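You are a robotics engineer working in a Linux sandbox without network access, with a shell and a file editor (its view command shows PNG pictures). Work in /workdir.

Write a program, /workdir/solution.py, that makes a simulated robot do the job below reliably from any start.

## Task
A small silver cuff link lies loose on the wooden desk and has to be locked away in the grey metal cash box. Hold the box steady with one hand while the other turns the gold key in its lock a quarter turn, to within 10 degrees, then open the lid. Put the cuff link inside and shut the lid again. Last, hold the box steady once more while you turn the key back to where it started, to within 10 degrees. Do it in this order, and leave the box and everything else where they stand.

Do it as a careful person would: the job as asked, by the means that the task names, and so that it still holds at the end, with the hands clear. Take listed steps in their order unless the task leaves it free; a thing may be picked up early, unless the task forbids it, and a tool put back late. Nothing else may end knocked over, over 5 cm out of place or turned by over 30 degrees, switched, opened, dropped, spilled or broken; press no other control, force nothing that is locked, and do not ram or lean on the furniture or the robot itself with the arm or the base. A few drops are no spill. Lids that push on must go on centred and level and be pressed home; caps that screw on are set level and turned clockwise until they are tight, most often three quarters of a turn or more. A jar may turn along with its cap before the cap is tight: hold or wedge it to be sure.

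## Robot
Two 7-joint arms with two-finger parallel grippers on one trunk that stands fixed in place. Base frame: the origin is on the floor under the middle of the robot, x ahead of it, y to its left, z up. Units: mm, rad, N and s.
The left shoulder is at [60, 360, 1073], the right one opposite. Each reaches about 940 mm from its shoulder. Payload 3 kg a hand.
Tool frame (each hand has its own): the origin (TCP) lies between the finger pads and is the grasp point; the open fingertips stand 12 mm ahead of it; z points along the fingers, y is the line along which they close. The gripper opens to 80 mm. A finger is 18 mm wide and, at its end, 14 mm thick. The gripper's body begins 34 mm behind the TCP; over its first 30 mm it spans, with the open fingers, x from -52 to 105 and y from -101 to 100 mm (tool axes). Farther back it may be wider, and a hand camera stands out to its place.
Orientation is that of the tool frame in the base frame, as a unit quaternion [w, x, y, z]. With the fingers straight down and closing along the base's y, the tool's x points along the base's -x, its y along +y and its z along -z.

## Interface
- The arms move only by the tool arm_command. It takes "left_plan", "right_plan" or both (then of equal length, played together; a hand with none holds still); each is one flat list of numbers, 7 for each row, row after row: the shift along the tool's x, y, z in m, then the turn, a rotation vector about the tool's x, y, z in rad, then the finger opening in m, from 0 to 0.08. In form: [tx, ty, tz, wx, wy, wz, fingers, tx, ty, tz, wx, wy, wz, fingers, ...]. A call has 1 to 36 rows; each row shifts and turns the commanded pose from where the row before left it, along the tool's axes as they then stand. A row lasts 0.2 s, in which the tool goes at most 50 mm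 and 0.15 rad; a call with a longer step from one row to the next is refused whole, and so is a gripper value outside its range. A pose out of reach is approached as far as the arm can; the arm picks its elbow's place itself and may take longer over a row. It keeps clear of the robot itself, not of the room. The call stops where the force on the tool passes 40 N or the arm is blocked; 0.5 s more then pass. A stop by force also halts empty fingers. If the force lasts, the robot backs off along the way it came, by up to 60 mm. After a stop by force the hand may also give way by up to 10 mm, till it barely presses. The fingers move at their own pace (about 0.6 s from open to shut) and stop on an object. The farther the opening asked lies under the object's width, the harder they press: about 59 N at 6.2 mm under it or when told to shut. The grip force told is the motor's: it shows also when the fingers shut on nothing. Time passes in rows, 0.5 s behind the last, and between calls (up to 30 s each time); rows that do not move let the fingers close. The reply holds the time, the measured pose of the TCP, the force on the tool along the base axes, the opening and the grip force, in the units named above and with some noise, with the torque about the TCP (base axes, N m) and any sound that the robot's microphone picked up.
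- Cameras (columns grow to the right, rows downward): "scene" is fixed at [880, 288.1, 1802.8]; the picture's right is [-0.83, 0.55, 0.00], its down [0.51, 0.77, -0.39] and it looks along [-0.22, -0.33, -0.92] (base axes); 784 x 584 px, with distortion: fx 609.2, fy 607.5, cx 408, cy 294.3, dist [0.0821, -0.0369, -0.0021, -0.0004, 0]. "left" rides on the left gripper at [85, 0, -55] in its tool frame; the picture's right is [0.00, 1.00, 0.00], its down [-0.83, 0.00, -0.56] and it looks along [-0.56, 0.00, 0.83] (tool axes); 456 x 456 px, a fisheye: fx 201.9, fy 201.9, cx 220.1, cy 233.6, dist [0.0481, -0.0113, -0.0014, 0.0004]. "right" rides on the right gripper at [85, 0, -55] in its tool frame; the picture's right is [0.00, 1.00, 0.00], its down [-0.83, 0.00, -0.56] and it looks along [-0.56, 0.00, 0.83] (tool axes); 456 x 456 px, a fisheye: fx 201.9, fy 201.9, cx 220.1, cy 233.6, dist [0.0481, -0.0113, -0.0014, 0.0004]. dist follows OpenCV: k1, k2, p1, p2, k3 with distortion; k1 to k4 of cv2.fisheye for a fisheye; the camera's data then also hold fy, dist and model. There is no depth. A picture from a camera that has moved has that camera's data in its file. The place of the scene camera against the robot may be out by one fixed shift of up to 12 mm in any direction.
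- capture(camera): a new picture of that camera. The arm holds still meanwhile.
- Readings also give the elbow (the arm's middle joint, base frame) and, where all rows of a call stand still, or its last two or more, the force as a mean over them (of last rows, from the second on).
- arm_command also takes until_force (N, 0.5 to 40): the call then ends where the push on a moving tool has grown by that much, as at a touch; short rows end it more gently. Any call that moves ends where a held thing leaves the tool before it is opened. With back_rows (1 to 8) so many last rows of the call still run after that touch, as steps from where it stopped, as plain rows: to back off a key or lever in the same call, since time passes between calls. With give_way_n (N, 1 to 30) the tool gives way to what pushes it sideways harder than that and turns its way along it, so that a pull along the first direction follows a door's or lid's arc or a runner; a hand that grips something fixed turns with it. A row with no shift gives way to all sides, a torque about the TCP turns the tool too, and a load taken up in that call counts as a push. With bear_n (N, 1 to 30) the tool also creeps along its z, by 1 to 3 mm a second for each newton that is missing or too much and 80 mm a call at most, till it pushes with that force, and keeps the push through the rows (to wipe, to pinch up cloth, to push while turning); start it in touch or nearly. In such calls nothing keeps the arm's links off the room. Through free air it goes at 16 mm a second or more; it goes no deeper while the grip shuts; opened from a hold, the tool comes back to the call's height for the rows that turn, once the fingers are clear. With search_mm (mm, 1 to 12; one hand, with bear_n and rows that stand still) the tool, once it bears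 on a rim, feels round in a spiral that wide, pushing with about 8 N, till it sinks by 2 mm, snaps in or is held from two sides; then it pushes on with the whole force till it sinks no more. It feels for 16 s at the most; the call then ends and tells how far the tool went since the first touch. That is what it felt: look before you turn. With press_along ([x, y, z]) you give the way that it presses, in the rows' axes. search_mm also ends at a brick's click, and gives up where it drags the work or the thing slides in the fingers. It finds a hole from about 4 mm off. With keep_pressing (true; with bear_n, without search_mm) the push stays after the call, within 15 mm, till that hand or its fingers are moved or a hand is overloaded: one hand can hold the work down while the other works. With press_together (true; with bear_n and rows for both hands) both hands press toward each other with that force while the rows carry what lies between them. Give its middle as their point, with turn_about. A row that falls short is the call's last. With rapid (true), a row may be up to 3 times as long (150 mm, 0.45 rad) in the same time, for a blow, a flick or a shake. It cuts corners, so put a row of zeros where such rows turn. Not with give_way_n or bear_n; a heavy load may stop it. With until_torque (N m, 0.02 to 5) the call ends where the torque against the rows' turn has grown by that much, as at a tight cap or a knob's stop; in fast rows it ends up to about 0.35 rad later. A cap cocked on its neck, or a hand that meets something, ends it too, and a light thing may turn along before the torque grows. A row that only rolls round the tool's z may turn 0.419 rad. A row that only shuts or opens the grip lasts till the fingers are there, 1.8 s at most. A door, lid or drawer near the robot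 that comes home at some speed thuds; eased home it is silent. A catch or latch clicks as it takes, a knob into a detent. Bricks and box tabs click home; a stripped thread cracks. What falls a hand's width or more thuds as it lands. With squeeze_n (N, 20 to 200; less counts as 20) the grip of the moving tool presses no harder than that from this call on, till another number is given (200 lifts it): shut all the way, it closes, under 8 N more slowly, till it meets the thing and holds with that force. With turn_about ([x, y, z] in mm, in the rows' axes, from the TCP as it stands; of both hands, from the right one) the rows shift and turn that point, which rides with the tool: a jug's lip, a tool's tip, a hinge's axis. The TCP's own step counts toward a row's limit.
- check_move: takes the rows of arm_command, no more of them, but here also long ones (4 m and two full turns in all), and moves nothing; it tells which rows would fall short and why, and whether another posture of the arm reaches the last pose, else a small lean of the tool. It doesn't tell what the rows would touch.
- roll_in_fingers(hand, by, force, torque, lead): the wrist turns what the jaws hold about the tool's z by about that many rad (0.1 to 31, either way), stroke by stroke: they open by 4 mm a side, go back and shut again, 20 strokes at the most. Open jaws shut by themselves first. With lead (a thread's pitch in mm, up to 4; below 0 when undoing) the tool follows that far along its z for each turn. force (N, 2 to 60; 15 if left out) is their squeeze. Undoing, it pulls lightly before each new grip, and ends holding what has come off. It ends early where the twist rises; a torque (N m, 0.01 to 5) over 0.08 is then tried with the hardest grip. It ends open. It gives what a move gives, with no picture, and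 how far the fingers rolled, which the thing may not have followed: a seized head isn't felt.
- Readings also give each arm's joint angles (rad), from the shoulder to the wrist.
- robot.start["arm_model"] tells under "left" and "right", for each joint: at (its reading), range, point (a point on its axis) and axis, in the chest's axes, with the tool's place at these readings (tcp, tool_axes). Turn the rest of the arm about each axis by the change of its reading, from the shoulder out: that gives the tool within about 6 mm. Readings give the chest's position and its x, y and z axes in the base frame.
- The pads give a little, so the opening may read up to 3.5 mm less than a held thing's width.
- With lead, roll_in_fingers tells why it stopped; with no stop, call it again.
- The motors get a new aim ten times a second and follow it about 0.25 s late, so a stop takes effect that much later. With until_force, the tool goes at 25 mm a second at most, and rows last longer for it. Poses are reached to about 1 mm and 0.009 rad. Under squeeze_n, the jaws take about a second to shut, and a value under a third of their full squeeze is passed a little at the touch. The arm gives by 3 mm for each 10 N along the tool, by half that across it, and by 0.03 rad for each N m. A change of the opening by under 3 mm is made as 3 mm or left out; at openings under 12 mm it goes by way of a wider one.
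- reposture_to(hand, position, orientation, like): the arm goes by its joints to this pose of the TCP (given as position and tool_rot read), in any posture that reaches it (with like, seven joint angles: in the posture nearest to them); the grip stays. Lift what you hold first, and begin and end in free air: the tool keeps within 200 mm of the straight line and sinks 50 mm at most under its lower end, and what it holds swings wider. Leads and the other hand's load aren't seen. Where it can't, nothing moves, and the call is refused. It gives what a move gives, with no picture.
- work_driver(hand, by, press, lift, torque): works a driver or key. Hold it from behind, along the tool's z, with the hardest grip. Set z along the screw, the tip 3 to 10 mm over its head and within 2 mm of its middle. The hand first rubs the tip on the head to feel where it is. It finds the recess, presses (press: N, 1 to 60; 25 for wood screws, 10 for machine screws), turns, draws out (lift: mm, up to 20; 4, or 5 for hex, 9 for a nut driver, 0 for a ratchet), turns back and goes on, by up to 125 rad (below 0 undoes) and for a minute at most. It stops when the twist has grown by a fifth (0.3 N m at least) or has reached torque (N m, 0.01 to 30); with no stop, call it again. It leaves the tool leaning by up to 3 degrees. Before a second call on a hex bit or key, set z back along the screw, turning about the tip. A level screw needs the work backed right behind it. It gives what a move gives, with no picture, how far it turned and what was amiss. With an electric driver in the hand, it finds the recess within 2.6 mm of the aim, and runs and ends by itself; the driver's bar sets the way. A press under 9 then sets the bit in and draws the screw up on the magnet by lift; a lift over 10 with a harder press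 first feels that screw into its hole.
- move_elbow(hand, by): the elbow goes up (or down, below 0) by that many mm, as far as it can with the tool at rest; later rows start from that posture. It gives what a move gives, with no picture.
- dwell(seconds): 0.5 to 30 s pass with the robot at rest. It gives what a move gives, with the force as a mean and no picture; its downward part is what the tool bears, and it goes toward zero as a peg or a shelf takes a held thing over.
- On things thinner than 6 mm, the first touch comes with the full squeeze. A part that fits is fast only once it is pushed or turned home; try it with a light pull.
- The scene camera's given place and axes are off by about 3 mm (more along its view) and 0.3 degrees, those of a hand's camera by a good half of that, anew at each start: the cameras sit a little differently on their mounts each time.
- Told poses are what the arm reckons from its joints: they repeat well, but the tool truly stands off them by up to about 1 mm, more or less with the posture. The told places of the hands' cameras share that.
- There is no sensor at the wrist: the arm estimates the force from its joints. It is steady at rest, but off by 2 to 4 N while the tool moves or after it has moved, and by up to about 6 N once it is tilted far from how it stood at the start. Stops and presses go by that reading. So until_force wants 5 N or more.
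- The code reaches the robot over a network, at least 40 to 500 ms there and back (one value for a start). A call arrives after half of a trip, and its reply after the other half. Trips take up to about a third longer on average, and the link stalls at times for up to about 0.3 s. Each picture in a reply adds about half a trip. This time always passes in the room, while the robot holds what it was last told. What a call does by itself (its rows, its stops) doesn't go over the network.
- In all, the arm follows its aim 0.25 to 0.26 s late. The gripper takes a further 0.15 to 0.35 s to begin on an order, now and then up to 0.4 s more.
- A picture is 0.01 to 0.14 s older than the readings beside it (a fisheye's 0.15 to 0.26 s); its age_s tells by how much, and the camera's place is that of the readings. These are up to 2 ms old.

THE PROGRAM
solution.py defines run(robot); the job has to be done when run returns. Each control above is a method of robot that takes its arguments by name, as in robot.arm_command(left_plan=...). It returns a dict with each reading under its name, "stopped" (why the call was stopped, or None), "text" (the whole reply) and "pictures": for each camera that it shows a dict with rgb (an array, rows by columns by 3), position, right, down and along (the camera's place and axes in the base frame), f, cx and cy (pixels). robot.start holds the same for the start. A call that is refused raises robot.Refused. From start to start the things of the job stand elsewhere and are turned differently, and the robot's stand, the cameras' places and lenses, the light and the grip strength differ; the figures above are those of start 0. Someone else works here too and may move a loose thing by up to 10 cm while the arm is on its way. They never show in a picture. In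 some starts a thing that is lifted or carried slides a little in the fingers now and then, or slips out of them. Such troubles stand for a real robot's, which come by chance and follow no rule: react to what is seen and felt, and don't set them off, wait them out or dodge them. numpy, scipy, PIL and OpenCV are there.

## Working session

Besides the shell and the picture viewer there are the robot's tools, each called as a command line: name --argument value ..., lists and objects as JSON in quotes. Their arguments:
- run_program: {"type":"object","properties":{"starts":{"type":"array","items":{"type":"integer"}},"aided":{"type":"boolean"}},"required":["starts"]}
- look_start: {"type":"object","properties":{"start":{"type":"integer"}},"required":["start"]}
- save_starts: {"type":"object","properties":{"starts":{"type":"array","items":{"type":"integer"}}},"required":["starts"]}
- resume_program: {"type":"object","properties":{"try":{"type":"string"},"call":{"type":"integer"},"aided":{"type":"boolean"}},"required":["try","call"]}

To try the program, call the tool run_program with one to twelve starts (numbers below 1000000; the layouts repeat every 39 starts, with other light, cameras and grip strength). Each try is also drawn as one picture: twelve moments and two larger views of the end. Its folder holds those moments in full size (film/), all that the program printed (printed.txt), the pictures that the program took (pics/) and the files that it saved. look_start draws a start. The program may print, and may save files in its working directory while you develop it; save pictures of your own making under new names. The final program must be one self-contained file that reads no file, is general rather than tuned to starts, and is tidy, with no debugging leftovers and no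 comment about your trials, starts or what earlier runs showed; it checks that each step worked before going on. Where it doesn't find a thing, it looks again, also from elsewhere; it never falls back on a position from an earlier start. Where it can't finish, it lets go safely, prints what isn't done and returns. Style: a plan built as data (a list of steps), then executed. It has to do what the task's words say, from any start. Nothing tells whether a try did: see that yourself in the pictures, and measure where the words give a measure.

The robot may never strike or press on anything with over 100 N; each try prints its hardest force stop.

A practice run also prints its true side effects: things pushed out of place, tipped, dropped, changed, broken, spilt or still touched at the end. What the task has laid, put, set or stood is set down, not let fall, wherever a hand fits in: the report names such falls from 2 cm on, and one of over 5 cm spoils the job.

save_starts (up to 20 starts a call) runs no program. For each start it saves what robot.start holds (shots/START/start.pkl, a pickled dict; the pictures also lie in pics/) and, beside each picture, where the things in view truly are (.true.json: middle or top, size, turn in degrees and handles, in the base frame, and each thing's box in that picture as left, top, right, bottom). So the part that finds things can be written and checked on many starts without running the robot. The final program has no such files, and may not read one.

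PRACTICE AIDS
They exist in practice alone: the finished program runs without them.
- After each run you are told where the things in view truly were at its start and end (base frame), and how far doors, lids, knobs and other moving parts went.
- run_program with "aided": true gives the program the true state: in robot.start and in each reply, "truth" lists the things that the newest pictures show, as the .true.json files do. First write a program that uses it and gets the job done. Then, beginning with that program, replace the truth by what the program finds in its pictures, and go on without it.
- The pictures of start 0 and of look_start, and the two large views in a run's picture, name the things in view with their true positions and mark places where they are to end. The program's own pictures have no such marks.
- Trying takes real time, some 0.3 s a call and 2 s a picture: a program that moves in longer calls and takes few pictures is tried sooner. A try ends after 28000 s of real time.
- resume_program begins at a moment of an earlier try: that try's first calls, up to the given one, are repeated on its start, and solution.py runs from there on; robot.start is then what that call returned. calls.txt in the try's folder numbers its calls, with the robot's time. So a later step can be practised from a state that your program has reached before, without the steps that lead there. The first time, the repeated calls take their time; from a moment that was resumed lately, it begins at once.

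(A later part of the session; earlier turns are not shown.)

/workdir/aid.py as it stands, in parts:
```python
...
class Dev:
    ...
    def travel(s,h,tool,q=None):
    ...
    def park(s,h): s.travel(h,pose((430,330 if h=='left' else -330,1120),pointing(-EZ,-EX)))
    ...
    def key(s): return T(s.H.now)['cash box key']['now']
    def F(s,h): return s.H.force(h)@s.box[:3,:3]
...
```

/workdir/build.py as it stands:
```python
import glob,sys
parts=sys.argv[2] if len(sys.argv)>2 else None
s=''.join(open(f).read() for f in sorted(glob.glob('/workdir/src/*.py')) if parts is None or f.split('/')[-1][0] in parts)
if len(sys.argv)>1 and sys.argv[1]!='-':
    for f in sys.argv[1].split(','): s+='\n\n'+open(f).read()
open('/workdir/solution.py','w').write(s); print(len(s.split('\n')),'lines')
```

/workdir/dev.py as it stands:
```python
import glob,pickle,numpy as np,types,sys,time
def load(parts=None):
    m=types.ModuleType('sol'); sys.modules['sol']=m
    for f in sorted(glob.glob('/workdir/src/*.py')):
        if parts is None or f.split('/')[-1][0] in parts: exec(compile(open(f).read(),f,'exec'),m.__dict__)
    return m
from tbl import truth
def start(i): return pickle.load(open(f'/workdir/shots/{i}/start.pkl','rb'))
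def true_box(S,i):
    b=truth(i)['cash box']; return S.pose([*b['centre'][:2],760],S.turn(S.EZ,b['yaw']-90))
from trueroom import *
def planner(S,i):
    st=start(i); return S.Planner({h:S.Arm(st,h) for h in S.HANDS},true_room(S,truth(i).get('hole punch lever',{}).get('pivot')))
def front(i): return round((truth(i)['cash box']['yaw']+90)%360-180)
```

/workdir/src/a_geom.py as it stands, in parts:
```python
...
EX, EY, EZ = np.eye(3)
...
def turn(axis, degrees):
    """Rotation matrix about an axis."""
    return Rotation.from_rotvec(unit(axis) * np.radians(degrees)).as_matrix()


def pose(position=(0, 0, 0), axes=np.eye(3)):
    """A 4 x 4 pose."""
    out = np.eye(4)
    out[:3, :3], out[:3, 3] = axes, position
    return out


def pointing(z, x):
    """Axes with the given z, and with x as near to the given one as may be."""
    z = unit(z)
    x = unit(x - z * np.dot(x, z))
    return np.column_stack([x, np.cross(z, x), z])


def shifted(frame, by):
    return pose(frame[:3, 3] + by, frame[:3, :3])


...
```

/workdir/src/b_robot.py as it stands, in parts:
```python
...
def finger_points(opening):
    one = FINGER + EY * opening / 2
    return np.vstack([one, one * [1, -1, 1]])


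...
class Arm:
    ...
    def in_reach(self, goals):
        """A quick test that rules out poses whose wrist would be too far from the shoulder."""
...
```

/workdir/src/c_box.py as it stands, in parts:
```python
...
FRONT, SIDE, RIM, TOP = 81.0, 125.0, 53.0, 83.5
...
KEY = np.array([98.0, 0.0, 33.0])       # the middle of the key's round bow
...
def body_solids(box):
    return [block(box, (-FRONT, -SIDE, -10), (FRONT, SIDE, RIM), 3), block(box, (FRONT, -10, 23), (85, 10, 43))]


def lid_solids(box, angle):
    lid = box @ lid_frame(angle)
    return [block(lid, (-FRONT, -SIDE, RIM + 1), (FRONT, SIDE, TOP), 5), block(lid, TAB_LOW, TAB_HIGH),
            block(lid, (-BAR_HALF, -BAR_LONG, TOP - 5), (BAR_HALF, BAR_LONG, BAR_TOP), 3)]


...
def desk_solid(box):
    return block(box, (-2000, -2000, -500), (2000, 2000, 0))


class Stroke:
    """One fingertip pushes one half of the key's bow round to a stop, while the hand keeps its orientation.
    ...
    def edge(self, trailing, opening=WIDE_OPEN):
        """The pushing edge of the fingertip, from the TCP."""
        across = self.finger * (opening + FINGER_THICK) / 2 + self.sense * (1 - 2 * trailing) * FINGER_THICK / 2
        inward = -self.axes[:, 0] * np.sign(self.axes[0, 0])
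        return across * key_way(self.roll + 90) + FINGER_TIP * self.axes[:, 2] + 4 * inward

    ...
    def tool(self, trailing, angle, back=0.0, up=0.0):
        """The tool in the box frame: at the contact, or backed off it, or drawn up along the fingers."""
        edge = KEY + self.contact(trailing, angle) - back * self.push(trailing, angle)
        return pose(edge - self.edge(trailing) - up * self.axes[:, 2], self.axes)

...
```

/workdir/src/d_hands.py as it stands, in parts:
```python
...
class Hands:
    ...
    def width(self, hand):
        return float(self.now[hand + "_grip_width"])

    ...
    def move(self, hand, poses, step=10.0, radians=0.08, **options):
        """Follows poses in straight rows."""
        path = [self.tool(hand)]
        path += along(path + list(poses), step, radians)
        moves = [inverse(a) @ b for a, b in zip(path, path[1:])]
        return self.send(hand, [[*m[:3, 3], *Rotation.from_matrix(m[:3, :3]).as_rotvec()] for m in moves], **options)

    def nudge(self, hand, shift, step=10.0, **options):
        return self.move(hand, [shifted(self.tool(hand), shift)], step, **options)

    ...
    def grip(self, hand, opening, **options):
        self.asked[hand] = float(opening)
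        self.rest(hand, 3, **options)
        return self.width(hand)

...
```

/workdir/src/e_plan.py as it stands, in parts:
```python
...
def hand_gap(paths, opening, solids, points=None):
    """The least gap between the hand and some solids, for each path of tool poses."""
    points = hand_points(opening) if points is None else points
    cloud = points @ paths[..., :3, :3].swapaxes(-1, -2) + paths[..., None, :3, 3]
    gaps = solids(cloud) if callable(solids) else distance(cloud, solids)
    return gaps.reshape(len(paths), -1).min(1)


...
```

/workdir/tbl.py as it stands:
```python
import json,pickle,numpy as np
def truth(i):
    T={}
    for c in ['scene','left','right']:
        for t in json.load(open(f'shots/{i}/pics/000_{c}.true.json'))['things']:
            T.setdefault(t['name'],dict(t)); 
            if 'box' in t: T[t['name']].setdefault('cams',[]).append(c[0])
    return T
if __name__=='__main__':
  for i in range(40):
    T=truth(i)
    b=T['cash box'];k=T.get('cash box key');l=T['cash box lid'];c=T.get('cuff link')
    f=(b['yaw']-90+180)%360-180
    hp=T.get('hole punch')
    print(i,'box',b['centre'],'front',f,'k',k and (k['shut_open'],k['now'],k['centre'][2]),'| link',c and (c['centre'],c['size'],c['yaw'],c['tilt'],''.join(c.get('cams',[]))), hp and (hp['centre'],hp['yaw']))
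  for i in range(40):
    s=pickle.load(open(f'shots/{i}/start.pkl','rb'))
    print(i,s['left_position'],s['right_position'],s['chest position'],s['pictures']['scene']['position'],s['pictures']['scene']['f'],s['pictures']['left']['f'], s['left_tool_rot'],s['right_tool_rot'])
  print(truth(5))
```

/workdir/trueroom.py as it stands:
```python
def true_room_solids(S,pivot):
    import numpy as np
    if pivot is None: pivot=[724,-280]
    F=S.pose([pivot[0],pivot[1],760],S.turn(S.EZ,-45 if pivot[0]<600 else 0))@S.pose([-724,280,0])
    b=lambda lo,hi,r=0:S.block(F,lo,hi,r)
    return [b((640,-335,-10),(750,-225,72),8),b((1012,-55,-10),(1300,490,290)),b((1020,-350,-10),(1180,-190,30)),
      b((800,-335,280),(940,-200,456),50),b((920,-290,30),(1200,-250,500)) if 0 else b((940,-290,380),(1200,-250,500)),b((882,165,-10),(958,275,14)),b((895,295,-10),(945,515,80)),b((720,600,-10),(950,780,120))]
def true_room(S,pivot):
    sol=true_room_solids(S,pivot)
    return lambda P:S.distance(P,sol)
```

View /workdir/v/a.jpg

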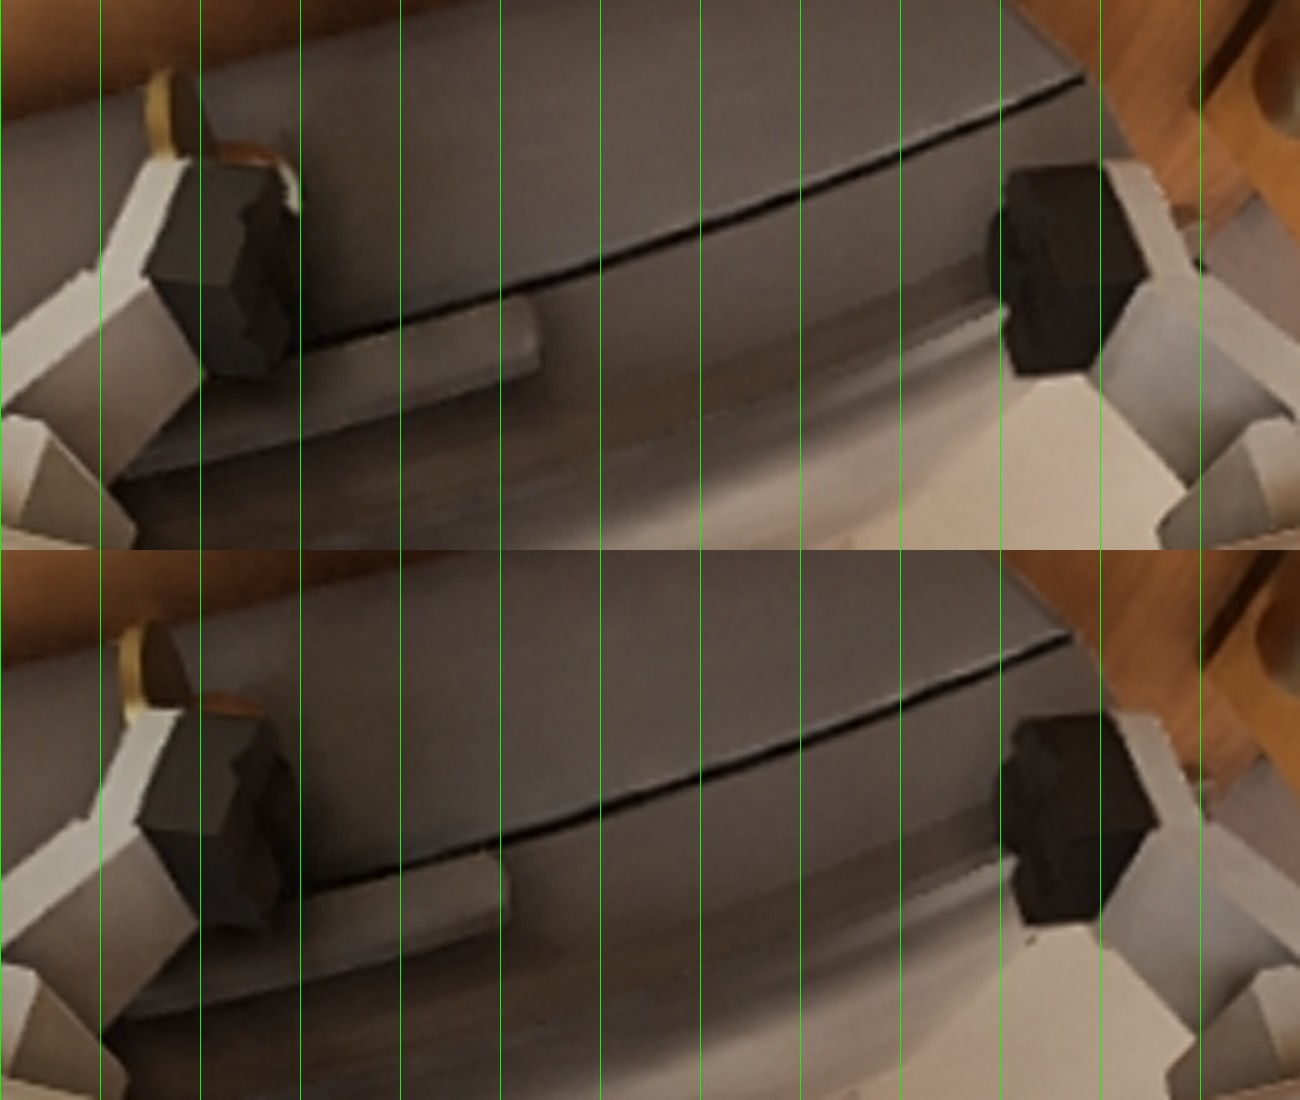

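```bash
cd /workdir
cat > p_x.py <<'E'
def run(robot):
    D=Dev(robot); H=D.H; h='right'; box=D.box
    D.park('left'); H.grip(h,80)
    s=Stroke(0,5,1,-1,1); A=s.axes
    def probe(name,t,d=-EZ):
        H.move(h,[shifted(t,-6*d)],5); H.move(h,[shifted(t,-2*d)],2); f0=D.F(h); out=[]
        for i in range(14):
            H.nudge(h,d*(1.5 if i<3 else 2.5),3); F=np.linalg.norm(D.F(h)-f0)
            out.append(f"{(H.tool(h)[:3,3]-t[:3,3])@d:.1f}:{F:.0f}")
            if F>24: break
        print(name,*out,D.key(),H.width(h)); H.nudge(h,-d*30,5)
    D.travel(h,box@s.tool(1,58,3,50))
    for y in (2,7,12):
        probe(f'rim y{y}',box@pose(KEY+[2,-40-y,11]-12*A[:,2],A))
    H.nudge(h,60*EZ)
    for name,w,ax,at in (('flat',0,pointing(-EZ,EX),(40,0)),('outer',0,turn(EX,15)@pointing(-EZ,EX),(40,0)),('outer corner',0,turn(EY,15)@turn(EX,15)@pointing(-EZ,EX),(40,0))):
        H.grip(h,w); probe(name,box@pose((*at,TOP-(finger_points(w)@ax[2]).min()),ax))
E
python3 build.py trueroom.py,aid.py,p_x.py
```

```text
622 lines
```

run_program --starts '[4]' --aided true

```text
start 4: the program ran to its end; ended at 83 s after 77 calls; force stops 0; side effects: none; picture: runs/017_start4/film.png
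truly, at the start (base frame, mm): cash box middle [707.0, 129.0, 787.0], turned -81.0 degrees; cash box key middle [611.0, 114.0, 793.0], turned to 0.0 degrees (shut 0.0, open 90.0); cash box lid middle [705.0, 129.0, 837.0], turned to -0.0 degrees (shut 0.0, open 105.0); cuff link middle [625.0, 313.0, 768.0], turned -122.0 degrees; hole punch lever middle [685.0, -280.0, 818.0], turned to -0.0 degrees (shut 0.0, open 16.0); hole punch middle [695.0, -280.0, 779.0], turned -90.0 degrees
truly, at the end (base frame, mm): cash box middle [709.0, 131.0, 787.0], turned -81.0 degrees; cash box key middle [613.0, 116.0, 793.0], turned to 0.0 degrees (shut 0.0, open 90.0); cash box lid middle [706.0, 130.0, 837.0], turned to -0.0 degrees (shut 0.0, open 105.0); cuff link middle [625.0, 313.0, 768.0], turned -122.0 degrees; gift receipt card middle [761.0, 201.0, 760.0], turned -93.0 degrees; invoice card middle [760.0, 345.0, 760.0], turned -86.0 degrees; ink pad middle [920.0, 220.0, 767.0], turned -90.0 degrees; donated stamp middle [920.0, 320.0, 800.0], turned -90.0 degrees; paid stamp middle [920.0, 405.0, 800.0], turned -90.0 degrees; sale ticket card middle [760.0, 490.0, 760.0], turned -91.0 degrees; hole punch lever middle [685.0, -280.0, 818.0], turned to -0.0 degrees (shut 0.0, open 16.0); hole punch middle [695.0, -280.0, 779.0], turned -90.0 degrees; thread spool middle [1080.0, 118.0, 986.0], turned -98.0 degrees; top drawer middle [768.0, -130.0, 538.0], slid to 0.0 (shut 0.0, open 315.0); old cards drawer middle [1112.0, 153.0, 896.0], slid to 0.0 (shut 0.0, open 150.0)
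truly, parts that move: cash box key turns from 0 (shut) to 90 (open) degrees: 0 at the start, 0 to 0 on the way, 0 at the end; cash box lid turns from 0 (shut) to 105 (open) degrees: -0 at the start, -0 to -0 on the way, -0 at the end; hole punch lever turns from 0 (shut) to 16 (open) degrees: -0 at the start, -0 to -0 on the way, -0 at the end; top drawer slides from 0 (shut) to 315 (open) mm: 0 at the start, 0 to 0 on the way, 0 at the end; old cards drawer slides from 0 (shut) to 150 (open) mm: 0 at the start, 0 to 0 on the way, 0 at the end; spare drawer slides from 0 (shut) to 150 (open) mm: 0 at the start, 0 to 0 on the way, 0 at the end
rim y2 -1.0:1 -0.0:3 0.1:5 0.3:8 0.7:13 0.8:18 0.9:20 1.2:26 -0.0 80.0
rim y7 -0.0:1 0.3:1 0.5:3 0.9:8 1.1:10 1.5:14 1.9:17 2.3:21 2.8:24 -0.0 80.0
rim y12 -0.0:1 0.3:1 0.7:3 1.4:8 1.9:12 2.2:16 2.7:20 3.1:23 3.5:26 -0.0 80.0
flat -1.7:0 -0.1:1 -0.1:5 0.0:8 0.0:12 0.0:17 0.0:21 0.0:26 0.0 0.0
outer -0.5:1 0.5:2 0.8:4 1.2:8 1.6:12 1.9:15 2.3:19 2.6:23 2.8:29 0.0 0.0
outer corner -1.0:1 0.4:1 1.2:4 1.7:6 2.5:10 3.1:13 3.2:18 3.2:21 3.3:27 0.0 0.0
```

```bash
cd /workdir
cat > t_p.py <<'E'
from dev import *
import itertools
S=load(); I=np.eye(4)
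sol=S.body_solids(I)+S.lid_solids(I,0)+[S.desk_solid(I)]
rolls=np.arange(-45,46,5); C=[]
for lean,flip in itertools.product(range(10,71,5),(-1,1)):
    T=[]
    for r in rolls:
        A=S.turn(-S.EX,r)@S.turn(S.EY,lean)@S.pointing(-S.EZ,flip*S.EX)
        T.append(S.pose(S.KEY+[3,0,0]-4*A[:,2],A))
    T=np.array(T); g=S.hand_gap(T[:,None],30,sol); C.append((lean,flip,T,g>3))
    if len(sys.argv)>1: print(lean,flip,rolls[g>3][[0,-1]] if (g>3).any() else None,g.max())
for i in range(39):
    P=planner(S,i); B=true_box(S,i); best=(0,)
    for h in S.HANDS:
        A=P.arms[h]
        for lean,flip,T,ok in C:
            W=B@T; ok=ok&A.in_reach(W)&(S.hand_gap(W[:,None],30,P.room)>8)&(S.hand_gap(W[:,None],30,P.room,S.WRIST)>55)&(S.hand_gap(T[:,None],30,sol,S.WRIST)>55)
            if ok.sum()>best[0]: best=(ok.sum(),h[0],lean,flip,*rolls[ok][[0,-1]])
    print(i,f'x{B[0,3]:.0f} f{front(i)}',*best[1:],end=' | ')
E
python3 t_p.py 1
```

```text
10 -1 [-10  10] 4.6819687
10 1 None 2.6450653
15 -1 [-25  25] 6.991704
15 1 [-5  5] 5.1218643
20 -1 [-30  30] 6.9356637
20 1 [-10  10] 6.9356637
25 -1 [-30  30] 6.7016377
25 1 [-20  20] 6.7016377
30 -1 [-30  30] 6.5336456
30 1 [-25  25] 6.5336456
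35 -1 [-30  30] 6.42757
35 1 [-30  30] 6.42757
40 -1 [-25  25] 6.380264
40 1 [-25  25] 6.380264
45 -1 [-25  25] 6.3901434
45 1 None 1.180191
50 -1 [-25  25] 6.4575486
50 1 None -8.990662
55 -1 [-20  20] 6.5846634
55 1 None -18.84195
60 -1 [-20  20] 6.775054
60 1 None -26.804764
65 -1 [-10  10] 5.7350464
65 1 None -32.41461
70 -1 None 0.2109375
70 1 None -38.891724
0 x793 f119 l 20 -1 -30 30 | 1 x775 f-83 r 45 -1 -10 15 | 2 x848 f-178 l 20 -1 -30 30 | 3 x809 f-71 r 15 -1 -25 -25 | 4 x707 f-171 l 20 -1 -30 30 | 5 x741 f-25 | 6 x723 f-87 r 35 -1 -30 30 | 7 x742 f77 l 20 -1 -15 30 | 8 x823 f104 l 35 -1 -25 30 | 9 x831 f-131 r 20 -1 -30 30 | 10 x713 f-7 | 11 x764 f92 l 35 -1 -30 30 | 12 x841 f-94 r 45 -1 -25 0 | 13 x738 f-117 r 20 -1 -30 30 | 14 x866 f68 | 15 x806 f-115 r 35 -1 -30 30 | 16 x750 f20 | 17 x820 f96 l 50 -1 -20 25 | 18 x895 f108 l 50 -1 -5 25 | 19 x848 f162 l 20 -1 -30 30 | 20 x761 f80 l 20 -1 -5 30 | 21 x755 f-106 r 20 -1 -30 15 | 22 x756 f-92 r 35 -1 -30 30 | 23 x792 f-98 r 20 -1 -30 10 | 24 x809 f130 l 20 -1 -30 30 | 25 x657 f149 l 20 -1 -30 30 | 26 x840 f135 l 20 -1 -30 30 | 27 x791 f12 | 28 x705 f127 l 20 -1 -30 30 | 29 x751 f111 l 20 -1 -30 30 | 30 x678 f151 l 20 -1 -30 30 | 31 x718 f-75 r 15 -1 -25 15 | 32 x664 f-151 l 20 -1 -30 30 | 33 x857 f81 l 20 -1 25 30 | 34 x733 f39 l 15 -1 10 25 | 35 x748 f-108 r 20 -1 -30 20 | 36 x704 f-112 r 25 -1 -30 30 | 37 x831 f-87 r 45 -1 -25 -5 | 38 x796 f-94 r 40 -1 -25 20 | 
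```

```bash
cd /workdir; ls; wc -l src/*.py *.py
```

```text
aid.py
base.py
build.py
cam.py
dev.py
m1.py
m2.py
m3.py
m4.py
p_fric.py
p_key.py
p_x.py
pics
proto.py
runs
shots
solution.py
src
start0
t_h.py
t_key.py
t_p.py
tbl.py
trueroom.py
v
   87 src/a_geom.py
  163 src/b_robot.py
  101 src/c_box.py
   65 src/d_hands.py
  140 src/e_plan.py
   32 aid.py
   46 base.py
    6 build.py
   29 cam.py
   14 dev.py
   19 m1.py
   15 m2.py
   20 m3.py
   14 m4.py
   20 p_fric.py
   46 p_key.py
   17 p_x.py
   28 proto.py
  621 solution.py
   20 t_h.py
   10 t_key.py
   20 t_p.py
   19 tbl.py
   10 trueroom.py
 1562 total
```

```bash
cd /workdir; cat src/a_geom.py src/b_robot.py
```

```text
import collections
import itertools

import cv2
import numpy as np
from scipy import ndimage, optimize
from scipy.sparse import csgraph
from scipy.spatial.transform import Rotation

HANDS = ("left", "right")
EX, EY, EZ = np.eye(3)


# ---------------------------------------------------------------- geometry

def unit(v):
    v = np.asarray(v, float)
    return v / np.linalg.norm(v, axis=-1, keepdims=True)


def turn(axis, degrees):
    """Rotation matrix about an axis."""
    return Rotation.from_rotvec(unit(axis) * np.radians(degrees)).as_matrix()


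def pose(position=(0, 0, 0), axes=np.eye(3)):
    """A 4 x 4 pose."""
    out = np.eye(4)
    out[:3, :3], out[:3, 3] = axes, position
    return out


def pointing(z, x):
    """Axes with the given z, and with x as near to the given one as may be."""
    z = unit(z)
    x = unit(x - z * np.dot(x, z))
    return np.column_stack([x, np.cross(z, x), z])


def shifted(frame, by):
    return pose(frame[:3, 3] + by, frame[:3, :3])


def carry(frame, points):
    """Points of a frame, told in its parent's axes."""
    return np.asarray(points, float) @ frame[:3, :3].T + frame[:3, 3]


def inverse(frame):
    return pose(-frame[:3, :3].T @ frame[:3, 3], frame[:3, :3].T)


def between(a, b, step, radians):
    """Poses from a (left out) to b, at most a step and an angle apart."""
    shift = b[:3, 3] - a[:3, 3]
    spin = Rotation.from_matrix(a[:3, :3].T @ b[:3, :3]).as_rotvec()
    n = max(1, int(np.ceil(max(np.linalg.norm(shift) / step, np.linalg.norm(spin) / radians))))
    return [pose(a[:3, 3] + shift * k, a[:3, :3] @ Rotation.from_rotvec(spin * k).as_matrix())
            for k in np.arange(1, n + 1) / n]


def along(poses, step, radians):
    """The same for a whole path."""
    return [p for a, b in zip(poses, poses[1:]) for p in between(a, b, step, radians)]


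def block(frame, low, high, rounding=0.0):
    """A solid: a cuboid with rounded edges, between two corners given in a frame."""
    low, high = np.asarray(low, float), np.asarray(high, float)
    return carry(frame, (low + high) / 2), frame[:3, :3], (high - low) / 2 - rounding, rounding


def ball(centre, radius):
    return np.asarray(centre, float), np.eye(3), np.zeros(3), radius


def distance(points, solids):
    """Signed distance from each point to the nearest solid."""
    points = np.asarray(points, np.float32)
    flat = points.reshape(-1, 3).T
    best = np.full(flat.shape[1], 1e4, np.float32)
    for centre, axes, half, rounding in solids:
        d = np.abs(np.float32(axes.T) @ flat - np.float32(axes.T @ centre)[:, None]) - np.float32(half)[:, None]
        inside = np.minimum(d.max(0), 0)
        np.maximum(d, 0, out=d)
        np.minimum(best, np.sqrt((d * d).sum(0)) + inside - np.float32(rounding), out=best)
    return best.reshape(points.shape[:-1])


# ---------------------------------------------------------------- the robot's body

FINGER_TIP = 12.0       # the fingers end this far ahead of the TCP
FINGER_THICK = 14.0
FINGER_WIDE = 18.0
WIDE_OPEN = 80.0
LENS = np.array([85.0, 0.0, -55.0])
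LENS_AXES = np.array([[0, 1, 0], [-0.827, 0, -0.562], [-0.562, 0, 0.827]]).T


def outline(corners, step):
    """Points along a closed polygon."""
    corners = np.asarray(corners, float)
    return np.vstack([np.linspace(a, b, int(np.linalg.norm(b - a) / step) + 1, endpoint=False)
                      for a, b in zip(corners, np.roll(corners, -1, 0))])


def ring(x0, x1, y0, y1, z, step):
    return outline([(x0, y0, z), (x1, y0, z), (x1, y1, z), (x0, y1, z)], step)


PALM = np.vstack([
    ring(-17, 17, -94, 94, -34, 14), ring(-20, 20, -101, 101, -44, 20), ring(-26, 26, -102, 102, -62, 30),
    ring(-32, 32, -104, 104, -85, 30), ring(-28, 28, -104, 104, -118, 45),
    ring(-52, -27, -17, 17, -43, 14), ring(-52, -27, -17, 17, -78, 26),
    outline([(92, -18, -45), (106, -18, -57), (106, 18, -57), (92, 18, -45)], 14),
    ring(72, 94, -18, 18, -76, 25), [(73, -18, -56), (73, 18, -56), (55, 0, -74)]])
FINGER = np.vstack([ring(-9, 9, 0, 14, 12, 5), ring(-9, 9, 0, 14, 4, 10), ring(-9, 9, 0, 14, -4, 10),
                    ring(-10, 10, 12, 20, -13, 11), ring(-11, 11, 10, 26, -22, 12)])


def finger_points(opening):
    one = FINGER + EY * opening / 2
    return np.vstack([one, one * [1, -1, 1]])


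def hand_points(opening):
    return np.vstack([finger_points(opening), PALM])


WRIST, WRIST_RADIUS = np.array([(0, 0, -140), (0, 0, -185), (0, 0, -225), (0, 0, -255)], float), 52
HULL = np.vstack([finger_points(0)[::3], finger_points(WIDE_OPEN)[::3], PALM[::2]])


def hand_solids(tool):
    return [block(tool, (-11, -66, -34), (11, 66, 12)), block(tool, (-32, -104, -118), (32, 104, -34), 8),
            block(tool, (-52, -18, -90), (106, 18, -43))]


class Arm:
    """Kinematics of one arm, for many postures at once."""

    STRAIGHT = 0.62     # the elbow is kept bent by at least this much
    EASY = np.array([0.3, 0.5, 0.0, 1.5, 0.0, 0.9, -0.8])
    STIFF = np.array([0.5, 0.3, 1.0, 0.0, 0.6, 0.3, 0.05])
    RADII = np.array([80, 78, 68, 62, 58, 56, 58, 58, 52, 52, 52, 50, 30])

    def __init__(self, start, hand):
        model = start["arm_model"][hand]
        chest = pose(start["chest position"], np.array(start["chest axes"], float).T)
        self.at = np.array(model["at"], float)
        self.axes = unit(np.array(model["axis"], float) @ chest[:3, :3].T)
        self.points = carry(chest, model["point"])
        self.tool = chest @ pose(model["tcp"], np.array(model["tool_axes"], float).T)
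        self.low, self.high = np.array(model["range"], float).T
        self.low[3] = self.STRAIGHT
        self.shoulder = self.points[0]
        elbow, wrist = self.points[3], self.points[4]
        forearm = unit(self.axes[4] * np.sign(self.axes[4] @ (wrist - elbow)))
        side = -1 if hand == "left" else 1
        cheek = side * self.axes[5]
        # balls that cover the arm: (the joint that carries the ball, its centre)
        self.balls = [(2, (self.points[2] + self.shoulder) / 2), (3, elbow), (3, wrist - 330 * forearm),
                      (4, wrist - 240 * forearm), (4, wrist - 160 * forearm + 45 * cheek),
                      (4, wrist - 80 * forearm + 75 * cheek), (4, wrist + 75 * cheek), (5, wrist)]
        self.balls += [(6, centre) for centre in carry(self.tool, WRIST)]
        self.balls += [(6, carry(self.tool, (-48, -48 * side, -130)))]

    def chain(self, q):
        """Each joint's motion from the model's posture: rotations and shifts, summed from the shoulder out."""
        spin, shift, out = np.eye(3), np.zeros(3), []
        for i, angle in enumerate((q - self.at).T):
            k = np.cross(np.eye(3), self.axes[i])
            r = np.eye(3) + np.sin(angle)[:, None, None] * k + (1 - np.cos(angle))[:, None, None] * (k @ k)
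            shift = shift + (spin @ (self.points[i] - r @ self.points[i])[..., None])[..., 0]
            spin = spin @ r
            out.append((spin, shift))
        return out

    def forward(self, q):
        """Tool positions, tool axes and Jacobians (m and rad)."""
        chain = self.chain(q)
        spin, shift = chain[-1]
        tcp = spin @ self.tool[:3, 3] + shift
        axes = np.stack([s @ a for (s, _), a in zip(chain, self.axes)], 1)
        points = np.stack([s @ p + t for (s, t), p in zip(chain, self.points)], 1)
        jacobian = np.concatenate([np.cross(axes, (tcp[:, None] - points) / 1000), axes], 2)
        return tcp, spin @ self.tool[:3, :3], jacobian.transpose(0, 2, 1)

    def tool_at(self, q):
        tcp, axes, _ = self.forward(q[None])
        return pose(tcp[0], axes[0])

    def centres(self, q):
        chain = self.chain(q)
        return np.stack([chain[j][0] @ p + chain[j][1] for j, p in self.balls], 1)

    def solids(self, q, tool):
        return [ball(c, r) for c, r in zip(self.centres(np.array([q]))[0], self.RADII)] + hand_solids(tool)

    def descend(self, goals, q, rounds, ease):
        """Damped least squares toward the goals; returns the postures and whether each got there."""
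        low, high = self.low + 0.06, self.high - 0.06
        weight = np.array([1, 1, 1, 0.3, 0.3, 0.3])
        for i in range(rounds + 1):
            tcp, axes, jacobian = self.forward(q)
            spin = Rotation.from_matrix(goals[:, :3, :3] @ axes.transpose(0, 2, 1)).as_rotvec()
            error = np.hstack([(goals[:, :3, 3] - tcp) / 1000, spin]) * weight
            if i == rounds:
                return q, np.linalg.norm(error, axis=1) < 1e-3
            jacobian = jacobian * weight[:, None]
            push = (jacobian.transpose(0, 2, 1) @ error[..., None])[..., 0]
            free = ~(((q <= low) & (push < 0)) | ((q >= high) & (push > 0)))
            jacobian = jacobian * free[:, None, :]
            pull = self.STIFF * (self.EASY - q) + 3 * (np.clip(q, low + 0.4, high - 0.4) - q)
            pull = pull * free * (ease if i < rounds - 6 else 0)
            error = error - (jacobian @ pull[..., None])[..., 0]
            gram = jacobian @ jacobian.transpose(0, 2, 1) + 1e-4 * np.eye(6)
            step = pull + (jacobian.transpose(0, 2, 1) @ np.linalg.solve(gram, error[..., None]))[..., 0]
            q = np.clip(q + step / np.maximum(1, np.abs(step).max(1, keepdims=True) / 0.4), low, high)

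    def strain(self, q):
        """How awkward postures are: far from the easy one, near a joint's end, or stretched out."""
        room = np.minimum(q - self.low, self.high - q)
        return 0.1 * (self.STIFF * (q - self.EASY) ** 2).sum(-1) + 10 * (np.maximum(0.4 - room, 0) ** 2).sum(-1)

    def in_reach(self, goals):
        """A quick test that rules out poses whose wrist would be too far from the shoulder."""
        centre = carry(inverse(self.tool), self.points[4])
        offset = self.shoulder - goals[..., :3, 3] - goals[..., :3, 2] * centre[2]
        axial = (offset * goals[..., :3, 2]).sum(-1)
        radial = np.sqrt(np.maximum((offset ** 2).sum(-1) - axial ** 2, 0)) - np.hypot(*centre[:2])
        longest = np.linalg.norm(np.diff(self.points[[0, 3, 4]], axis=0), axis=1).sum()
        return np.hypot(axial, radial) < longest - 2

    def solve(self, goals):
        """The easiest posture for each goal, and whether there is one."""
        seeds = np.tile(self.EASY, (3, 1))
        seeds[:, 6] += [-2.0, 0.0, 2.0]
        q, ok = self.descend(np.repeat(goals, 3, 0), np.tile(seeds, (len(goals), 1)), 30, 0.2)
        pick = np.where(ok, self.strain(q), np.inf).reshape(-1, 3).argmin(1) + 3 * np.arange(len(goals))
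        return q[pick], ok[pick]

    def follow(self, paths, q):
        """Postures along paths (path, pose) when each begins in posture q, and whether the whole path is reached."""
        out, good = [], np.ones(len(paths), bool)
        for k in range(paths.shape[1]):
            q, ok = self.descend(paths[:, k], q, 6, 0)
            out.append(q)
            good &= ok
        return np.stack(out, 1), good
```

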